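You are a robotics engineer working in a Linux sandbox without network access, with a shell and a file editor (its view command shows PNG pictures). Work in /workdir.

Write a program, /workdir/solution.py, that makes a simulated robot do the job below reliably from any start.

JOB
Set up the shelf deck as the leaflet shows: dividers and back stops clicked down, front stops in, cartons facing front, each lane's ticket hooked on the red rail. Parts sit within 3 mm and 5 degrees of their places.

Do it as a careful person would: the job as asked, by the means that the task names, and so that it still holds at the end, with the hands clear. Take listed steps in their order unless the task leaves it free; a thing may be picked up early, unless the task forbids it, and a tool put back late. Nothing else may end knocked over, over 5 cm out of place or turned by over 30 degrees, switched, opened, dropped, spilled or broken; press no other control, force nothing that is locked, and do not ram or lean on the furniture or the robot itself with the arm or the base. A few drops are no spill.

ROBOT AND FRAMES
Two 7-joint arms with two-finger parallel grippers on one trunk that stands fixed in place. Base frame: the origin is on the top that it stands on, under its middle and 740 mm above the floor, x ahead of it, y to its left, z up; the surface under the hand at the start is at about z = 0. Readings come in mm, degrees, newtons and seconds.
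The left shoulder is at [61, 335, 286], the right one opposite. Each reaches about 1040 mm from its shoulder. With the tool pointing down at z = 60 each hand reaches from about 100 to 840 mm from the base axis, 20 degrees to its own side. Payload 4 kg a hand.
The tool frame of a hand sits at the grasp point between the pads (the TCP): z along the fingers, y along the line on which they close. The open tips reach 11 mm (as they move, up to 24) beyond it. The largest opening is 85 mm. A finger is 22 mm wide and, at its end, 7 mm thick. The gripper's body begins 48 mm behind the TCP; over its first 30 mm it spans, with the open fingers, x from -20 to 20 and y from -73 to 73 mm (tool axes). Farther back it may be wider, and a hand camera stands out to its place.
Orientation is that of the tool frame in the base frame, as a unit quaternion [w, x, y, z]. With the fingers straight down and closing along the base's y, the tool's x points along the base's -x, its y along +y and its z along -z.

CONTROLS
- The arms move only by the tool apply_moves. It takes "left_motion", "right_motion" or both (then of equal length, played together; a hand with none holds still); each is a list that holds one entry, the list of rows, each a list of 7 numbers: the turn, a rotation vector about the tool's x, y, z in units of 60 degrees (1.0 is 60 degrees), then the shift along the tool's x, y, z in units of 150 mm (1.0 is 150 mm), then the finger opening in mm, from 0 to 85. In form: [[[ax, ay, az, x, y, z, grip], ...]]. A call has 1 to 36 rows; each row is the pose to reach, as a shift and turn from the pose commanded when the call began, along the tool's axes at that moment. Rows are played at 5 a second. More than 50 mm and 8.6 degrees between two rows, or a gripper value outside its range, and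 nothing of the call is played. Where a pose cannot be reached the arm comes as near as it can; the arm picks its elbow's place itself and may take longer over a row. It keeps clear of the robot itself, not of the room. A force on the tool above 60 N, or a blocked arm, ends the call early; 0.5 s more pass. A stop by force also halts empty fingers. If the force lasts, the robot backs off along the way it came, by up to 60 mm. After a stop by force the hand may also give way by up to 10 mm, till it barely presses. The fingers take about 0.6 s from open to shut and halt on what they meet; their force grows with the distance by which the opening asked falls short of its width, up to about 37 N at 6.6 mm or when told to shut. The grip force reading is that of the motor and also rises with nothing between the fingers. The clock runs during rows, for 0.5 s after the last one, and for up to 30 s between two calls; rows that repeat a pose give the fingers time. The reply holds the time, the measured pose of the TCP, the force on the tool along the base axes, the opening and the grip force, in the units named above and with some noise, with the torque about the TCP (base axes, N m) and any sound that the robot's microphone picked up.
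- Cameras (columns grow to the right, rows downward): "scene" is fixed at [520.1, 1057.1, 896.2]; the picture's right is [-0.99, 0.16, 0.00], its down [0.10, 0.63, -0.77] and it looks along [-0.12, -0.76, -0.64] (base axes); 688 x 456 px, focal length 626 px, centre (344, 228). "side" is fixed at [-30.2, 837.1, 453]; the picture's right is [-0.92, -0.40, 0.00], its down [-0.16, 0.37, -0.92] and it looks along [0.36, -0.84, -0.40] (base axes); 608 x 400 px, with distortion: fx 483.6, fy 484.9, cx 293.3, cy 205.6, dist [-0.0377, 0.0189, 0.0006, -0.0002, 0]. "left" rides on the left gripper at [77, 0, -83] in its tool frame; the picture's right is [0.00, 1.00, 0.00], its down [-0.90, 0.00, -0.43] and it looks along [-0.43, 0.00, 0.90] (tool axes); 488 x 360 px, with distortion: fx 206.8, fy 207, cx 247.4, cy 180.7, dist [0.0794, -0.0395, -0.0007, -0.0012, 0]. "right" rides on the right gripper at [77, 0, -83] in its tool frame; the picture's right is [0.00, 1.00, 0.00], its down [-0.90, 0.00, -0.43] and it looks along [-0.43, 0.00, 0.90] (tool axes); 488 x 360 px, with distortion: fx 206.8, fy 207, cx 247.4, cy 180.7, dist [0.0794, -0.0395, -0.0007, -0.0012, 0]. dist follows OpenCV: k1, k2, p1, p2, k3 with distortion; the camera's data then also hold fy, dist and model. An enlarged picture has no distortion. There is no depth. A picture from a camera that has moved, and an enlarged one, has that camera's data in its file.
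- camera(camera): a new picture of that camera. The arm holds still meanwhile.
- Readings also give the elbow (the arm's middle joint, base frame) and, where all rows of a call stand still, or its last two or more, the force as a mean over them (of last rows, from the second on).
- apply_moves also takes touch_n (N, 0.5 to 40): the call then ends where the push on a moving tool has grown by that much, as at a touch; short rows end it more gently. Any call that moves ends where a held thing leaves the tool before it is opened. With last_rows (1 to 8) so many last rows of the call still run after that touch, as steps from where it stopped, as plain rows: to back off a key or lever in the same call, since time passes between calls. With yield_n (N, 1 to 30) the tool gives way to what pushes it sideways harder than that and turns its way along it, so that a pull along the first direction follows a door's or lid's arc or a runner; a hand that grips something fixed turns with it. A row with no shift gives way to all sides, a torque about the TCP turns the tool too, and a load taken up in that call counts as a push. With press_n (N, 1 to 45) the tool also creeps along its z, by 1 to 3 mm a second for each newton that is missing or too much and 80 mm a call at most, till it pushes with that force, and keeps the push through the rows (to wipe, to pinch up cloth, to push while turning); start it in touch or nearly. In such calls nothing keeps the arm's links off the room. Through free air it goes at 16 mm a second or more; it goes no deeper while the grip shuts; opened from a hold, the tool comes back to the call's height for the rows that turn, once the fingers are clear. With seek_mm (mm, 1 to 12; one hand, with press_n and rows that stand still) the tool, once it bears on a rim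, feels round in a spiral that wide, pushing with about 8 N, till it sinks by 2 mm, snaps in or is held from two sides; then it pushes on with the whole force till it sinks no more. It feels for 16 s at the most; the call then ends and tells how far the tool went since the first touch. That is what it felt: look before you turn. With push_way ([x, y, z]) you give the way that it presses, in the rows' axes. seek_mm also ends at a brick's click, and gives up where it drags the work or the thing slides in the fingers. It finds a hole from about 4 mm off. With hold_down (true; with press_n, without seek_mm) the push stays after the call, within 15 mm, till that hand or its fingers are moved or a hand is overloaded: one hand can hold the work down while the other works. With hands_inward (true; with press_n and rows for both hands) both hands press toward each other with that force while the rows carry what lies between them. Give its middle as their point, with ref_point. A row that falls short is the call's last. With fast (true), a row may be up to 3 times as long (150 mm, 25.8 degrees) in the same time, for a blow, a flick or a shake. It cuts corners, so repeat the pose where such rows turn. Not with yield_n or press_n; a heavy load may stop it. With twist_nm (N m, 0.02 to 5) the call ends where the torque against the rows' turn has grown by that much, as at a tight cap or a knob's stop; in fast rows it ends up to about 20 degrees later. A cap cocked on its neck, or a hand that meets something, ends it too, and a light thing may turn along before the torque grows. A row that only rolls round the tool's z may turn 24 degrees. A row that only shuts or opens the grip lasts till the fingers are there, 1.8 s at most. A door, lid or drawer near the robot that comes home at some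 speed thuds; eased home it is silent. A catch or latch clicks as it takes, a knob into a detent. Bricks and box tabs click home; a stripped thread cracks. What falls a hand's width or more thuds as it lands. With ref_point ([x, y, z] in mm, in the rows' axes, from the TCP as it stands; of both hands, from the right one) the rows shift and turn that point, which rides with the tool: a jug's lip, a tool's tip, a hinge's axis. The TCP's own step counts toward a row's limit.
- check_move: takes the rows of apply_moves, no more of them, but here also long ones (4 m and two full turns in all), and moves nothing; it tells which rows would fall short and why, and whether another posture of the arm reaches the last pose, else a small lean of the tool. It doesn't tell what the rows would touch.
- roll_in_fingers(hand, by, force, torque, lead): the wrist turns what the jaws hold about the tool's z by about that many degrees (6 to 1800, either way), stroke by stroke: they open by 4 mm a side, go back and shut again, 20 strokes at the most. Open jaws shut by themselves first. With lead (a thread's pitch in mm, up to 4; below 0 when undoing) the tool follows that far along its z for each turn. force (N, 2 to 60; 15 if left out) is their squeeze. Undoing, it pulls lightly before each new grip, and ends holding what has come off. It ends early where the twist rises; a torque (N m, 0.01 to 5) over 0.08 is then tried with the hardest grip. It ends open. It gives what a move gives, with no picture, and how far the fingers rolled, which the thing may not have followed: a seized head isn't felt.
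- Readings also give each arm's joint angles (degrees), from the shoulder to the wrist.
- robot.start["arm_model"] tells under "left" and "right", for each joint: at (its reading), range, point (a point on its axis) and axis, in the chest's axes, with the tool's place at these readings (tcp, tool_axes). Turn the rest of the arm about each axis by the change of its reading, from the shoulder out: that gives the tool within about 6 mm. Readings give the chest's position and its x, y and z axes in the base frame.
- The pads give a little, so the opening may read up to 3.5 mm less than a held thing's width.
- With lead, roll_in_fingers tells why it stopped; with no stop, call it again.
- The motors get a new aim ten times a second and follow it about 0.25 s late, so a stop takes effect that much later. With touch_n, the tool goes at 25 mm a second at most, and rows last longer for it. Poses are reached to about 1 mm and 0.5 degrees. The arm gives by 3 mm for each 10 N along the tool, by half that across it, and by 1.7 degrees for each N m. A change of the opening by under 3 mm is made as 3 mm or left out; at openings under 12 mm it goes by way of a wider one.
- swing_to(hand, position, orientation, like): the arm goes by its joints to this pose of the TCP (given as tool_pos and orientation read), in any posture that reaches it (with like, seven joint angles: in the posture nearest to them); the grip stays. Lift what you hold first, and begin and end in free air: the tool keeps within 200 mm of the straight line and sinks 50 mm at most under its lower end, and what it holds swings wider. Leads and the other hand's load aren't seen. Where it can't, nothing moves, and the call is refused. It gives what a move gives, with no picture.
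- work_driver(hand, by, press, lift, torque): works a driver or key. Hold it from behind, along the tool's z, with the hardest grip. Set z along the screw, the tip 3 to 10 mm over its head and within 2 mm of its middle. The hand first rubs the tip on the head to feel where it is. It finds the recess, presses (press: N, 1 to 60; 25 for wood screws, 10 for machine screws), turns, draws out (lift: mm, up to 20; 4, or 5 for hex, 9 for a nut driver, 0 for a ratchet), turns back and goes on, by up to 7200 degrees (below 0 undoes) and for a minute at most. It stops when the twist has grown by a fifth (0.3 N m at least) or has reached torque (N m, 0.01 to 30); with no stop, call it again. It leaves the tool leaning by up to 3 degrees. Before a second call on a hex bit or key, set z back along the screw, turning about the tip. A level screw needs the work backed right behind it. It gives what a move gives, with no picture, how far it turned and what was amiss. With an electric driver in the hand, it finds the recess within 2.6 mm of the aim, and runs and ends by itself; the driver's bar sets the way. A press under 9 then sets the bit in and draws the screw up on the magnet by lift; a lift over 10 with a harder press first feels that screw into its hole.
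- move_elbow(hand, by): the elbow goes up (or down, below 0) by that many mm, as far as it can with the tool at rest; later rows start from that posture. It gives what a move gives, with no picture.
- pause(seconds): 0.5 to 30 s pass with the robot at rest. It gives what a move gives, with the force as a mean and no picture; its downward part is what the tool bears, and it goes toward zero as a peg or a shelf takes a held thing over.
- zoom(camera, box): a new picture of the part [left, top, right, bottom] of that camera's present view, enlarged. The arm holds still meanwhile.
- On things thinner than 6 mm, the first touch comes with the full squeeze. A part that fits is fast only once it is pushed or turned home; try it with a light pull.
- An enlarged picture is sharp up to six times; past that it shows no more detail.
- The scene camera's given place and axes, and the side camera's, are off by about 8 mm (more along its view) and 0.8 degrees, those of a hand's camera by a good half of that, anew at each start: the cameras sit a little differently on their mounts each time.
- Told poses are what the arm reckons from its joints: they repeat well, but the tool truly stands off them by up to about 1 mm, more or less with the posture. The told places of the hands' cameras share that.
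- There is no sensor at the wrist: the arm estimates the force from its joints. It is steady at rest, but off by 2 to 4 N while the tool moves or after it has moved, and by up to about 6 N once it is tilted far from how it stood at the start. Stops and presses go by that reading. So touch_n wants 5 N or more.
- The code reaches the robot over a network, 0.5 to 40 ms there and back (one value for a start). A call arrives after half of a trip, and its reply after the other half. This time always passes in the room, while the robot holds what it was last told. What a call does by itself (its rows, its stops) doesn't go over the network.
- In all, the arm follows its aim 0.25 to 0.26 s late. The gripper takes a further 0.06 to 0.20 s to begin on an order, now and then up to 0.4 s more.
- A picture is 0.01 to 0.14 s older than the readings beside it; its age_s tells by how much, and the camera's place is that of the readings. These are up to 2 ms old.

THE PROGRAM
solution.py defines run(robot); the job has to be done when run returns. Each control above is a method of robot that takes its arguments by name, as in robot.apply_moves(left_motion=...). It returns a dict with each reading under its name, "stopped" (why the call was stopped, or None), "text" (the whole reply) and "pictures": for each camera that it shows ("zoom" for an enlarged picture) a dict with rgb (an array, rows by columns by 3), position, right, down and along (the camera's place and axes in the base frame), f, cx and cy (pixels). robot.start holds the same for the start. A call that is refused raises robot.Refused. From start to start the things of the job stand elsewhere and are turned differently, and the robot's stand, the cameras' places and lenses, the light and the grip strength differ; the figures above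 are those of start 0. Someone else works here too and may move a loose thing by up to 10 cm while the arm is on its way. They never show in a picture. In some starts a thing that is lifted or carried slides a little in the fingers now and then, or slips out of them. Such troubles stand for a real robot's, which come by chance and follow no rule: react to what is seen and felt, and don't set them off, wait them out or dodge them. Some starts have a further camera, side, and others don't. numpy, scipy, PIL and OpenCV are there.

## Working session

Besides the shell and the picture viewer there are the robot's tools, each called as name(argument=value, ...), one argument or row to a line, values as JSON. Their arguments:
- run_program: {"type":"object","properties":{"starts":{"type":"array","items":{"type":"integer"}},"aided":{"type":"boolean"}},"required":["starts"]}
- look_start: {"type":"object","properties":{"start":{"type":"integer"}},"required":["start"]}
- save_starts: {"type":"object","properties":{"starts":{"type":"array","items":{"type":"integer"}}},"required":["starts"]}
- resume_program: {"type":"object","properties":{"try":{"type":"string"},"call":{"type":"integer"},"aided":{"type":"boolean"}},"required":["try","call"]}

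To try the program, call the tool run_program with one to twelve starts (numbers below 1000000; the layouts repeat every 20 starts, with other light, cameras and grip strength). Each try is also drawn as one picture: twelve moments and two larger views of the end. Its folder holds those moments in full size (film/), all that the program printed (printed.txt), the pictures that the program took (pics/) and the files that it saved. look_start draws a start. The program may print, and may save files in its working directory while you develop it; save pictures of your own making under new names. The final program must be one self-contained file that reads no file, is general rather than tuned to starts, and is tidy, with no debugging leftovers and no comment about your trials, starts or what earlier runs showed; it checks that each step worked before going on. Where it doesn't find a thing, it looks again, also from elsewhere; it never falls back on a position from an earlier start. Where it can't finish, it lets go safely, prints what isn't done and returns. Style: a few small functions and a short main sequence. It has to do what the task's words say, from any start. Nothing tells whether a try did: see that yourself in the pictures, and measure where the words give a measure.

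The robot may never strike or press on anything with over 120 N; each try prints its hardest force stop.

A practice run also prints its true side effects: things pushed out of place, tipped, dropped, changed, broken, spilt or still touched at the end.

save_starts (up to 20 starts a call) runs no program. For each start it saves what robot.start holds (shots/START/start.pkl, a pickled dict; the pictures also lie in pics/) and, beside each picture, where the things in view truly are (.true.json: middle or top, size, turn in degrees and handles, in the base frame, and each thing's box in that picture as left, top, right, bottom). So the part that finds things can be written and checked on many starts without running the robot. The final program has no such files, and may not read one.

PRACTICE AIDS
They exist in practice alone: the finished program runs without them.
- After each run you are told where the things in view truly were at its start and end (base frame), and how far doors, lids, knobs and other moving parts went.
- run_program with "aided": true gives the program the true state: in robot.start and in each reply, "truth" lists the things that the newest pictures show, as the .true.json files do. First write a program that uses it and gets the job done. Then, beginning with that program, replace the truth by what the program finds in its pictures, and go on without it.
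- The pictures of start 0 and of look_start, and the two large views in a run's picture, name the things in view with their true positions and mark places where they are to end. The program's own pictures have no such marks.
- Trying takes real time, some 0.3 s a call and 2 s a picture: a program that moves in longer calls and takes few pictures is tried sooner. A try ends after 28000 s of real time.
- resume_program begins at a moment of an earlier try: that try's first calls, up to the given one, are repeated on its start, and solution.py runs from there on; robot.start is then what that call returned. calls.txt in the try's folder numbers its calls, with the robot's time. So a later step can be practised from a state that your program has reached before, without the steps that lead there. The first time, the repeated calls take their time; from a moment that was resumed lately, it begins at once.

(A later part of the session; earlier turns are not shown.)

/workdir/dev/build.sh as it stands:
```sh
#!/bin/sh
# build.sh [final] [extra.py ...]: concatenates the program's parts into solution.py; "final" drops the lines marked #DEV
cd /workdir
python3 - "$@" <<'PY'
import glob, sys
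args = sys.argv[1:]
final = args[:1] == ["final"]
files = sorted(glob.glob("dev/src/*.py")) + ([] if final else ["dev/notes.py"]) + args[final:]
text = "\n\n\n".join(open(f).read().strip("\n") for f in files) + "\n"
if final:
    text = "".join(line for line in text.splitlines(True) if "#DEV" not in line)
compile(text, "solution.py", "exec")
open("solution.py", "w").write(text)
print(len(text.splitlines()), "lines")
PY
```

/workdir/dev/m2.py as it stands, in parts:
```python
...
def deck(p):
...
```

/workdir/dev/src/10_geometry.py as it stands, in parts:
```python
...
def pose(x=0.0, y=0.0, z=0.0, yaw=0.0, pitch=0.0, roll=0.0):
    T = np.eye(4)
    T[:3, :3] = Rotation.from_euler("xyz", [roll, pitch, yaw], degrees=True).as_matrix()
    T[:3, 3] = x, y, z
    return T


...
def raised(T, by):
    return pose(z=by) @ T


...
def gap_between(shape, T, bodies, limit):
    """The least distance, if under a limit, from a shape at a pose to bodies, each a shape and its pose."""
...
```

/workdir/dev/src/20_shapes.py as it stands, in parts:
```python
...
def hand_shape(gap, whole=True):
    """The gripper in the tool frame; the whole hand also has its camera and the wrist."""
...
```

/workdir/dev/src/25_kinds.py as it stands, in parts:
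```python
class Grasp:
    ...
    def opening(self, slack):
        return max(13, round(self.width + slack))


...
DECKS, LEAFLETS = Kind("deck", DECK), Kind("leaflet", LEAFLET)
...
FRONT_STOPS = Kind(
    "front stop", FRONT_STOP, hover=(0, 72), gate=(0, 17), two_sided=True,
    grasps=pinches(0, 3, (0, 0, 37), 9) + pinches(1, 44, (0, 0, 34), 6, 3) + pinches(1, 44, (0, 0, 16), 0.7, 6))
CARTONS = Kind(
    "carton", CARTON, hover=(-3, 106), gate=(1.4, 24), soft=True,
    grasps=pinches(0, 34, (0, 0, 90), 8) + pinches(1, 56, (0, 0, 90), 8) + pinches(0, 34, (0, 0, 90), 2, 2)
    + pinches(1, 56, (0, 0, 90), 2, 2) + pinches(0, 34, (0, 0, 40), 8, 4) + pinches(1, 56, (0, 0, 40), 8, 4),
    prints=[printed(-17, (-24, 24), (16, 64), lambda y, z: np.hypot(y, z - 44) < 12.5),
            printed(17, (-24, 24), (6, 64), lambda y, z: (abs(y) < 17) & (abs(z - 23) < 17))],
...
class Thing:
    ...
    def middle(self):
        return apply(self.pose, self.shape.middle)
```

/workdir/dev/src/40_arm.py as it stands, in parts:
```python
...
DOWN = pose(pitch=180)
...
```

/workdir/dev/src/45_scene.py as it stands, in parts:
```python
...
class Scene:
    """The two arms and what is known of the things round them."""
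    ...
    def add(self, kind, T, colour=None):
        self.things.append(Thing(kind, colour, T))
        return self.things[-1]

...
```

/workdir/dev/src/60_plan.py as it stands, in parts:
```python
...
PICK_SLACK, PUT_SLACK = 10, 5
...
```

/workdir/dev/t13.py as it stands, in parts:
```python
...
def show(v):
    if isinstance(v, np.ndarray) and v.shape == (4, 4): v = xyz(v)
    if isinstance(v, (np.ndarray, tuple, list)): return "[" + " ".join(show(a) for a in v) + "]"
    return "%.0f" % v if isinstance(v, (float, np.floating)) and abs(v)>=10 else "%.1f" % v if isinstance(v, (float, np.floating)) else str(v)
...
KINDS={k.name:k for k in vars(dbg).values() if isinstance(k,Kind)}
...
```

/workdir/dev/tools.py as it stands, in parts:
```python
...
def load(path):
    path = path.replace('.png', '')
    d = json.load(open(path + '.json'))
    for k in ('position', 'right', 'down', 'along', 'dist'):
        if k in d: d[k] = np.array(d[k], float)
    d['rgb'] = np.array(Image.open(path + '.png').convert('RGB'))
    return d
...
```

View /workdir/view/a.png

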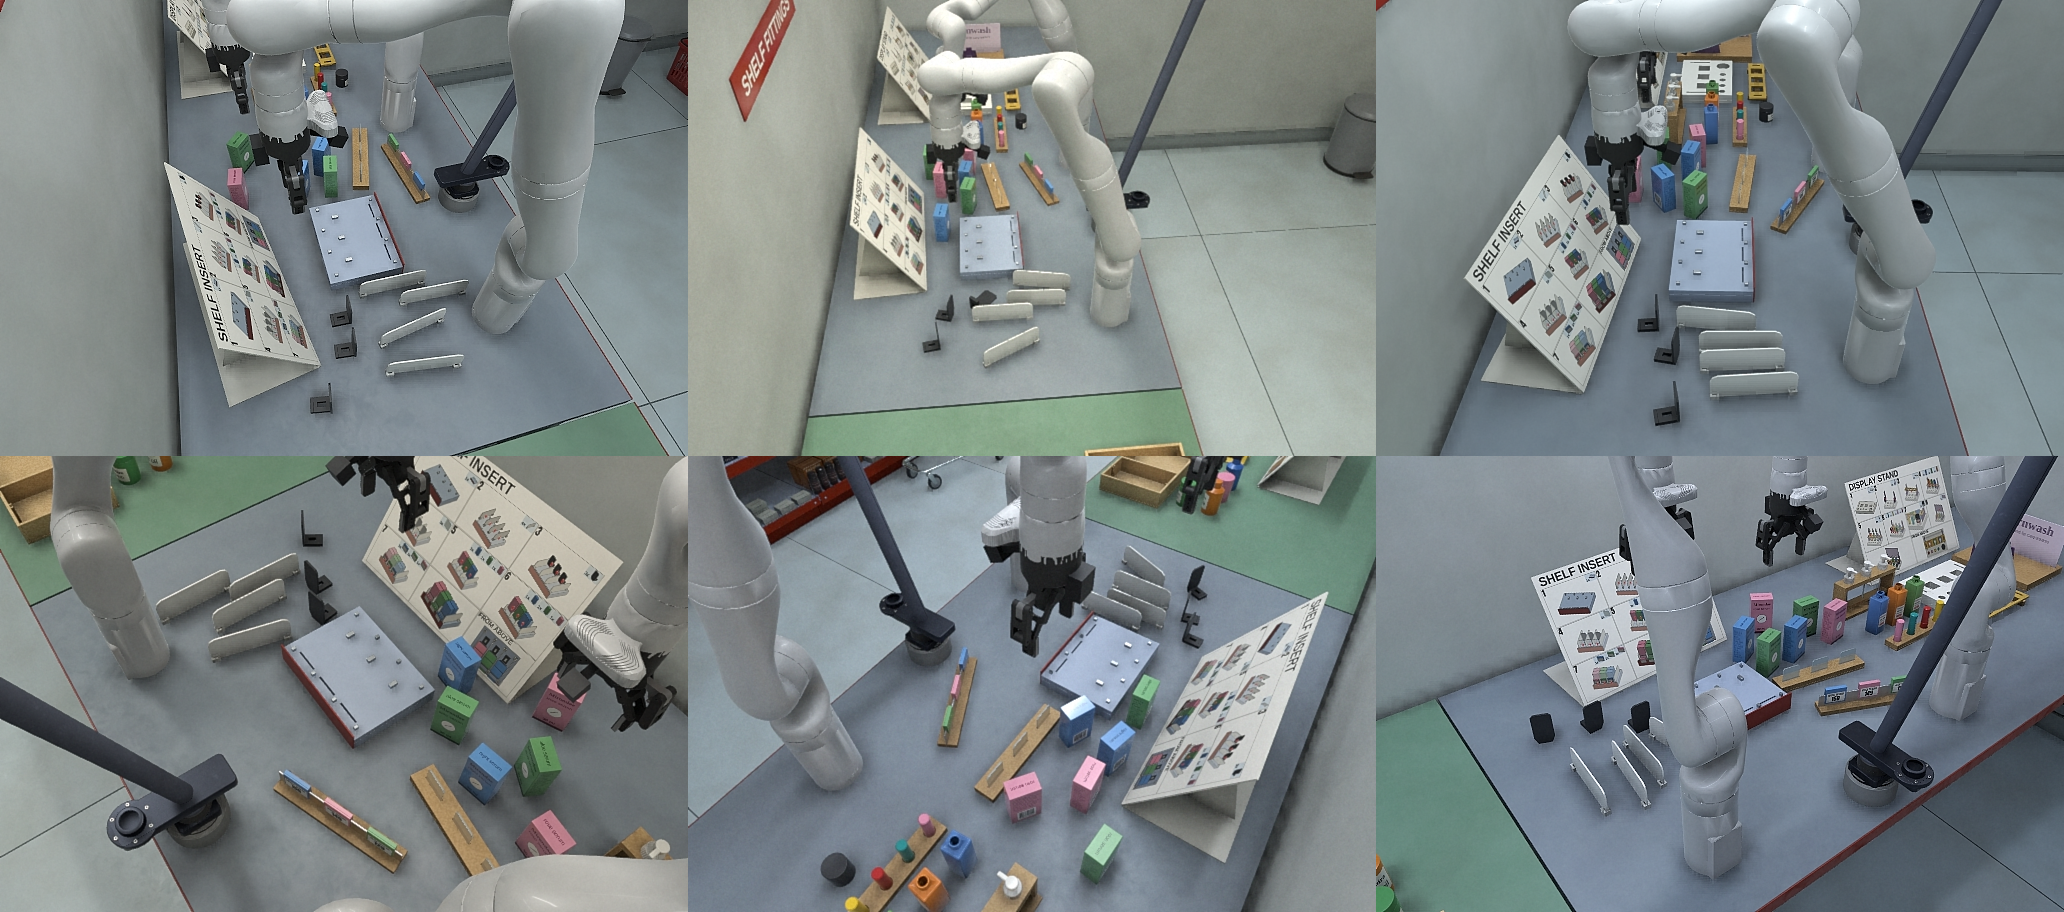

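```bash
cd /workdir; cat dev/t19.py dev/resume.py; sed -n 1,25p dev/t13.py; ls runs/016_start5 | grep -E "state|pick" | tail -8 | tr '\n' ' '; grep "plan front" runs/016_start{5,6,17,10,9}/log.txt | cut -c1-230 | head -14
```

```text
import sys; sys.path.insert(0,'dev')
from t13 import *
sc=scene_of(int(sys.argv[1]))
S=steps(LANE_COLOURS); n=int(sys.argv[2])
for kind,colour,place in S[:n]:
    part=[t for t in sc.things if t.kind is kind and t.seat is None and colour in (None, t.colour)][0]; part.pose=part.seat=sc.deck.pose@place
kind,colour,place=S[n]; part=[t for t in sc.things if t.kind is kind and t.seat is None and colour in (None, t.colour)][0]
rows=[]
for gc,seat in [(0,sc.deck.pose@place)]+kind.soft*[(6,raised(sc.deck.pose@place,14))]:
  for arm in sc.arms:
    a,b=within_reach(arm,kind.grasps,part.pose),within_reach(arm,kind.grasps,seat)
    for g in b:
        c2=crowding(sc,part,g,seat,PUT_SLACK)
        if c2<np.inf:
            c1=crowding(sc,part,g,part.pose,PICK_SLACK) if g in a else np.inf
            gap=min(gap_between(hand_shape(g.opening(PUT_SLACK)),raised(seat@g.pose,r),sc.bodies(part)+sc.posts,30) for r in (0,30))
            rows.append((gc+a.get(g,np.inf)+b[g]+c1+c2,arm.name,gc,g.width,xyz(inverse(seat)@seat@g.pose@DOWN),a.get(g,np.inf),b[g],c1,c2,'gap',gap))
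for r in sorted(rows,key=lambda r:r[0])[:int(sys.argv[3])]: print(show(r))
"""resume.py RUN_DIR CALL [extra.py]: builds solution.py so that it goes on from the state saved at that call"""
import sys, pickle, subprocess, base64, re
run, call = sys.argv[1], int(sys.argv[2])
st = pickle.load(open(f'/workdir/runs/{run}/state{call:03d}.pkl', 'rb'))
for l in st['lens']: l['rgb'] = l['rgb'].shape
s = int(re.search(r'start(\d+)', run).group(1))
start = pickle.load(open(f'/workdir/shots/{s % 20}/start.pkl', 'rb'))
st['model'] = {k: start[k] for k in ('arm_model', 'chest position')}
open('/workdir/dev/_resume.py', 'w').write(f'''
import base64
_ST = _pickle.loads(base64.b64decode({base64.b64encode(pickle.dumps(st))!r}))
_run = run
def survey(scene):
    kinds = {{k.name: k for k in globals().values() if isinstance(k, Kind)}}
    for a, m, e, s in zip(scene.arms, _ST["mounts"], _ST["eyes"], _ST["shoulders"]):
        a.mount, a.eye, a.shoulder = m, e, s
    for a, s in zip(scene.arms, _ST["shifts"]):
        a.correct(s)
    for n, c, T, seat in _ST["things"]:
        scene.add(kinds[n], T, c).seat = seat
    scene.deck = scene.things[0]
    return _ST["lanes"]
def run(robot):
    reply = robot.pause(seconds=0.5)
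    for l in _ST["lens"]: l["rgb"] = np.zeros(l["rgb"], np.uint8)
    robot.start = dict(reply, pictures=dict(zip(("left", "right"), _ST["lens"])), **_ST["model"])
    _STATE["calls"] = {call} + 1
    _run(robot)
''')
subprocess.run(['sh', '/workdir/dev/build.sh', 'dev/_resume.py'] + sys.argv[3:])
"""offline planning through all steps on the survey runs"""
import sys; sys.path.insert(0,'dev')
import dbg, warnings; warnings.filterwarnings('ignore')
from data import *
def show(v):
    if isinstance(v, np.ndarray) and v.shape == (4, 4): v = xyz(v)
    if isinstance(v, (np.ndarray, tuple, list)): return "[" + " ".join(show(a) for a in v) + "]"
    return "%.0f" % v if isinstance(v, (float, np.floating)) and abs(v)>=10 else "%.1f" % v if isinstance(v, (float, np.floating)) else str(v)
def nt(*a):
    if a[0]=='plan': print(' '.join(show(v) for v in a[1:]),end=' ')
dbg.note=nt
KINDS={k.name:k for k in vars(dbg).values() if isinstance(k,Kind)}
def scene_of(s):
    cache=f'view/things_{s}.pkl'
    sc=Scene(NS(start=pickle.load(open(f'shots/{s}/start.pkl','rb'))))
    if not os.path.exists(cache):
        D,w,z=survey(s); sc.deck=sc.add(DECKS,D[0]); take_stock(sc,w['left'][:6]+w['right'])
        pickle.dump([(t.kind.name,t.colour,t.pose) for t in sc.things],open(cache,'wb')); sc.things=[]
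    for n,c,T in pickle.load(open(cache,'rb')): sc.add(KINDS[n],T,c)
    sc.deck=sc.things[0]
    return sc
if __name__=='__main__':
  for s in map(int,sys.argv[1:]):
    sc=scene_of(s); print('==',s)
    for kind,colour,place in steps(LANE_COLOURS):
state145.pkl state183.pkl state221.pkl state259.pkl state297.pkl state328.pkl state356.pkl state381.pkl runs/016_start5/log.txt: 589 c328 313.0 plan front stop None [320.4 -254.9 5.0 172.8 0.00 0.00] right total 2.33 w 3 pick [320.4 -254.9 57.1 -97.2 0.00 0.00] put [291.1 133.9 74.1 -90.0 0.04 -0.01]  crowd 0.32 1.08
runs/016_start5/log.txt: 646 c356 347.7 plan front stop None [310.7 -332.3 5.0 172.8 0.00 0.00] right total 2.49 w 3 pick [310.7 -332.3 57.1 -97.2 0.00 0.00] put [291.1 69.9 74.1 -90.0 0.04 -0.01]  crowd 0.00 1.08
runs/016_start6/log.txt: 552 c255 311.2 plan front stop None [329.4 -105.4 5.0 179.0 0.00 0.00] left total 2.41 w 3 pick [329.4 -105.4 57.1 89.0 -0.00 0.00] put [290.3 233.6 74.1 89.9 0.02 0.02]  crowd 0.00 1.08
runs/016_start6/log.txt: 609 c289 349.3 plan front stop None [328.0 -183.4 5.0 179.0 0.00 0.00] right total 5.1 w 3 pick [328.1 -180.8 56.8 -91.0 -10.0 0.00] put [290.2 172.2 73.9 -90.1 -10.0 -0.02]  crowd 1.10 2.97
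runs/016_start17/log.txt: 568 c267 330.3 plan front stop None [294.6 -151.4 5.0 173.5 0.00 0.00] left total 1.62 w 3 pick [294.6 -151.4 57.1 83.5 -0.00 0.00] put [290.8 134.0 74.1 90.0 0.02 0.02]  crowd 0.00 1.08
runs/016_start17/log.txt: 612 c292 355.8 plan front stop None [285.7 -228.9 5.0 173.5 0.00 0.00] left total 2.54 w 3 pick [285.7 -228.9 57.1 83.5 -0.00 0.00] put [290.8 70.0 74.1 90.0 0.02 0.02]  crowd 0.00 1.08
runs/016_start17/log.txt: 621 c300 365.9 plan front stop None [285.7 -228.9 5.0 173.5 0.00 0.00] right total 2.63 w 3 pick [285.7 -228.9 57.1 -96.5 0.00 0.00] put [290.8 70.0 74.1 -90.0 -0.02 -0.02]  crowd 0.00 1.08
runs/016_start17/log.txt: 671 c325 392.9 plan front stop None [276.8 -306.4 5.0 173.5 0.00 0.00] left total 5.5 w 3 pick [276.8 -306.4 57.1 83.5 -0.00 0.00] put [290.7 6.0 74.1 90.0 0.02 0.02]  crowd 0.00 1.08
runs/016_start17/log.txt: 683 c332 402.1 plan front stop None [276.8 -306.4 5.0 173.5 0.00 0.00] left total 8.8 w 3 pick [277.1 -303.8 56.8 -96.5 -10.0 0.00] put [290.7 3.4 73.9 90.0 -10.0 0.02]  crowd 0.00 2.40
runs/016_start17/log.txt: 685 c334 404.0 plan front stop None [276.8 -306.4 5.0 173.5 0.00 0.00] left total 13.5 w 3 pick [276.8 -306.4 57.1 83.5 -0.00 0.00] put [290.7 6.0 74.1 90.0 0.02 0.02]  crowd 0.00 1.08
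runs/016_start17/log.txt: 687 c336 406.0 plan front stop None [276.8 -306.4 5.0 173.5 0.00 0.00] left total 16.8 w 3 pick [277.1 -303.8 56.8 -96.5 -10.0 0.00] put [290.7 3.4 73.9 90.0 -10.0 0.02]  crowd 0.00 2.40
runs/016_start17/log.txt: 689 c338 408.0 plan front stop None [276.8 -306.4 5.0 173.5 0.00 0.00] left total 21.5 w 3 pick [276.8 -306.4 57.1 83.5 -0.00 0.00] put [290.7 6.0 74.1 90.0 0.02 0.02]  crowd 0.00 1.08
runs/016_start17/log.txt: 691 c340 410.0 plan front stop None [276.8 -306.4 5.0 173.5 0.00 0.00] left total 24.8 w 3 pick [277.1 -303.8 56.8 -96.5 -10.0 0.00] put [290.7 3.4 73.9 90.0 -10.0 0.02]  crowd 0.00 2.40
runs/016_start17/log.txt: 693 c342 412.0 plan front stop None [276.8 -306.4 5.0 173.5 0.00 0.00] left total 29.5 w 3 pick [276.8 -306.4 57.1 83.5 -0.00 0.00] put [290.7 6.0 74.1 90.0 0.02 0.02]  crowd 0.00 1.08
```

```bash
cd /workdir; cat dev/data.py | head -30; cat > dev/st.py <<'E'
"""offline scenes from saved states"""
import sys, re; sys.path.insert(0,'/workdir/dev')
from t13 import *
def state(run, call):
    st=pickle.load(open(f'/workdir/runs/{run}/state{call:03d}.pkl','rb')); s=int(re.search(r'start(\d+)',run).group(1))
    sc=Scene(NS(start=pickle.load(open(f'/workdir/shots/{s%20}/start.pkl','rb'))))
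    for a,m,sh in zip(sc.arms,st['mounts'],st['shoulders']): a.mount=m; a.shoulder=sh; a.tool=a.rest
    for n,c,T,seat in st['things']: sc.add(KINDS[n],T,c).seat=seat
    sc.deck=sc.things[0]; return sc
def why(sc,part,grasp,T,slack):
    tool,hand=T@grasp.pose,hand_shape(grasp.opening(slack))
    return sorted((round(min(gap_between(hand,raised(tool,r),[(t.shape,t.pose)],30) for r in (0,30)),1),t.kind.name) for t in sc.things if t is not part)[:2]
E
cat > dev/t20.py <<'E'
from st import *
for run,call in (('016_start5',381),('016_start6',317)):
    sc=state(run,call); part=[t for t in sc.things if t.kind is FRONT_STOPS and t.seat is None][0]
    print(show(part.pose),[show(t.pose)for t in sc.things if t.kind in(CARTONS,DECKS) and np.linalg.norm(t.middle-part.middle)<130])
    rows=[]
    for g in FRONT_STOPS.grasps:
        T=part.pose@g.pose
        if T[2,2]<-.5: rows.append((why(sc,part,g,part.pose,PICK_SLACK)[0],why(sc,part,g,sc.deck.pose@pose(-62.1,-64,22),PUT_SLACK)[0],g.width,show(g.pose@DOWN)))
    for r in sorted(rows,key=lambda r:-min(r[0][0],r[1][0])-.01*r[0][0])[:9]: print(r)
E
python3 dev/t20.py
```

```text
"""Load a survey run, calibrated."""
import sys; sys.path.insert(0,'/workdir/dev')
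from dbg import *
import t4, io, contextlib, re
def survey(s, run='010'):
    d=f'/workdir/runs/{run}_start{s}'
    fs=[f for f in sorted(glob.glob(d+'/pics/*.png')) if '/000_' not in f]
    arms={'left':FakeArm(),'right':FakeArm()}; whole={'left':[],'right':[]}; zooms={'left':[],'right':[]}
    for f in fs:
        n=f.split('_')[-1][:-4]
        if n!='zoom': cur=n; whole[n].append(vload(f,arms[n]))
        else: zooms[cur].append(vload(f,arms[cur]))
    cache=f'/workdir/view/cal_{run}_{s}.pkl'
    if not os.path.exists(cache):
        x=[float(v) for v in re.search(r'deck \[(.*?)\]',open(d+'/printed.txt').read()).group(1).split()]
        with contextlib.redirect_stdout(io.StringIO()):
            D=[t4.calib(arms[n],zooms[n][:4],pose(x[0],x[1])) for n in arms]
        pickle.dump((D,[a.mount for a in arms.values()]),open(cache,'wb'))
    D,M=pickle.load(open(cache,'rb'))
    for a,m in zip(arms.values(),M): a.mount=m
    return D,whole,zooms
STARTS=[0,2,4,5,6,7,8,9,10]
if __name__=='__main__':
    for s in STARTS:
        D,w,z=survey(s); print(s,xyz(D[0]),xyz(D[1]),untwist(w['left'][0].arm.mount),untwist(w['right'][0].arm.mount))
[330 -177 5.0 173 0.0 0.0] ['[424 -105 0.0 22 0.0 0.0]', '[396 -211 0.0 9.5 0.0 0.0]']
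((np.float64(18.8), 'rack of the front stops'), (0.0, 'divider'), 44, '[-0.0 0.0 50 0.0 -0.0 0.0]')
((np.float64(18.8), 'rack of the front stops'), (0.0, 'divider'), 44, '[-0.0 0.0 50 180 0.0 0.0]')
((np.float64(14.7), 'rack of the front stops'), (0.0, 'divider'), 44, '[2.7 0.0 50 0.0 10 0.0]')
((np.float64(14.7), 'rack of the front stops'), (0.0, 'divider'), 44, '[2.7 0.0 50 180 -10 0.0]')
((np.float64(12.7), 'rack of the front stops'), (0.0, 'divider'), 44, '[5.4 0.0 49 0.0 20 0.0]')
((np.float64(12.7), 'rack of the front stops'), (0.0, 'divider'), 44, '[5.4 0.0 49 180 -20 0.0]')
((np.float64(11.6), 'carton'), (0.0, 'divider'), 44, '[-2.7 0.0 50 0.0 -10 0.0]')
((np.float64(11.6), 'carton'), (0.0, 'divider'), 44, '[-2.7 0.0 50 180 10 0.0]')
((np.float64(11.5), 'rack of the front stops'), (0.0, 'divider'), 44, '[7.9 0.0 48 0.0 30 0.0]')
[331 -27 5.0 179 0.0 0.0] ['[397 -13 0.0 -23 0.0 0.0]']
((np.float64(15.7), 'carton'), (0.0, 'divider'), 44, '[-0.0 0.0 50 0.0 -0.0 0.0]')
((np.float64(15.7), 'carton'), (0.0, 'divider'), 44, '[-0.0 0.0 50 180 0.0 0.0]')
((np.float64(14.7), 'rack of the front stops'), (0.0, 'divider'), 44, '[2.7 0.0 50 0.0 10 0.0]')
((np.float64(14.7), 'rack of the front stops'), (0.0, 'divider'), 44, '[2.7 0.0 50 180 -10 0.0]')
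((np.float64(12.7), 'rack of the front stops'), (0.0, 'divider'), 44, '[5.4 0.0 49 0.0 20 0.0]')
((np.float64(12.7), 'rack of the front stops'), (0.0, 'divider'), 44, '[5.4 0.0 49 180 -20 0.0]')
((np.float64(11.5), 'rack of the front stops'), (0.0, 'divider'), 44, '[7.9 0.0 48 0.0 30 0.0]')
((np.float64(11.5), 'rack of the front stops'), (0.0, 'divider'), 44, '[7.9 0.0 48 180 -30 0.0]')
((np.float64(10.1), 'rack of the front stops'), (0.0, 'divider'), 44, '[10 0.0 46 0.0 40 0.0]')
```

```bash
cd /workdir; ls runs/016_start6 | grep -v -E "^s[0-9]|state"; python3 -c "
import json; d=json.load(open('shots/6/pics/000_scene.true.json')); print(type(d), json.dumps(d)[:700])"; grep -h -B1 SLIPPED runs/01[1-6]*/log.txt | grep SLIPPED | cut -c1-100; sed -n '/c255 /,/c317 /p' runs/016_start6/log.txt | grep -E "seen|at \[|grip|plan" | cut -c1-150
```

```text
calls.txt
film
film.png
log.txt
pics
printed.txt
solution.py
<class 'dict'> {"time_s": 0.0, "things": [{"name": "front stop", "centre": [332.0, -26.0, 28.0], "size": [44.0, 3.0, 46.0], "yaw": -91.0, "tilt": 0, "foot_top_z": [5.0, 51.0], "box": [349, 249, 362, 273]}, {"name": "serum carton", "centre": [404.0, -199.0, 50.0], "size": [56.0, 34.0, 100.0], "yaw": -125.0, "tilt": 0, "foot_top_z": [0.0, 100.0], "box": [315, 316, 354, 368]}, {"name": "serum carton", "centre": [483.0, -116.0, 50.0], "size": [56.0, 34.0, 100.0], "yaw": -87.0, "tilt": 0, "foot_top_z": [0.0, 100.0], "box": [382, 300, 418, 358]}, {"name": "price ticket", "centre": [148.0, -75.0, 39.0], "size": [48.0, 9.0, 38.0], "yaw": -61.0, "tilt": 0, "foot_top_z": [20.0, 58.0], "box": [263, 219, 273, 245]}, {
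 330 c169 240.5   SLIPPED [367.7 256.9 195.3 -92.8 0.25 -179.8] 0.00 31.3
 567 c282 339.7   SLIPPED [438.0 244.6 205.2 -102.5 10.2 -179.9] 0.00 30.8
 477 c245 291.4   SLIPPED [555.6 377.3 185.5 -103.7 10.2 180.0] 0.00 32.5
 970 c530 616.5   SLIPPED [409.5 -205.9 126.0 4.0 -0.11 180.0] 53.3 0.00
 785 c407 473.2   SLIPPED [376.1 0.35 218.7 -76.6 -0.07 179.9] 30.9 0.10
 419 c200 222.6   SLIPPED [202.7 232.9 173.0 18.9 0.00 180.0] 0.00 28.7
 552 c255 311.2 plan front stop None [329.4 -105.4 5.0 179.0 0.00 0.00] left total 2.41 w 3 pick [329.4 -105.4 57.1 89.0 -0.00 0.00] put [290.3 233.6 
 565 c268 324.8   seen 0.87 [-0.07 0.24 0.00] 1.06
 568 c270 328.0   at [0.31 -0.03 -0.46 0.15 0.00 0.06]
 570 c271 329.5   grip 2.70 33.4 [-0.70 -1.90 0.50]
 609 c289 349.3 plan front stop None [328.0 -183.4 5.0 179.0 0.00 0.00] right total 5.1 w 3 pick [328.1 -180.8 56.8 -91.0 -10.0 0.00] put [290.2 172.2
 615 c293 356.0   seen 0.82 [0.23 -0.15 0.00] 2.53
 618 c295 359.2   at [-0.44 0.64 0.16 -0.05 -0.07 -0.24]
 620 c296 360.5   grip 2.70 33.1 [1.10 0.10 1.80]
```

```bash
cd /workdir; cat > dev/t21.py <<'E'
from st import *
import json
for d in sorted(glob.glob(f'runs/{sys.argv[1]}_start*')):
    fs=sorted(glob.glob(d+'/state*.pkl')); 
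    if not fs: continue
    s=int(d.split('start')[1]); sc=state(d[5:],int(fs[0][-7:-4])); out=set()
    for f in glob.glob(f'shots/{s%20}/pics/*.true.json'):
        for t in json.load(open(f))['things']:
            if any(k in t['name'] for k in('carton','stop','divider','ticket','deck')) and abs(t['centre'][1]-sc.deck.pose[1,3])<470:
                e=min(np.linalg.norm(u.middle[:2]-t['centre'][:2]) for u in sc.things)
                if e>4: out.add((t['name'],*t['centre'],round(e)))
    print(s,out)
E
python3 dev/t21.py 016; tail -5 runs/016_start6/calls.txt | cut -c1-200; cat runs/016_start6/printed.txt
```

```text
10 set()
11 set()
12 set()
17 set()
2 set()
3 set()
4 set()
5 set()
6 set()
7 set()
8 set()
9 set()
313 384.1 s apply_moves
314 384.1 s zoom
315 384.2 s zoom
316 384.9 s zoom
317 384.9 s zoom
Not done: there is no way to bring the front stop to its place
```

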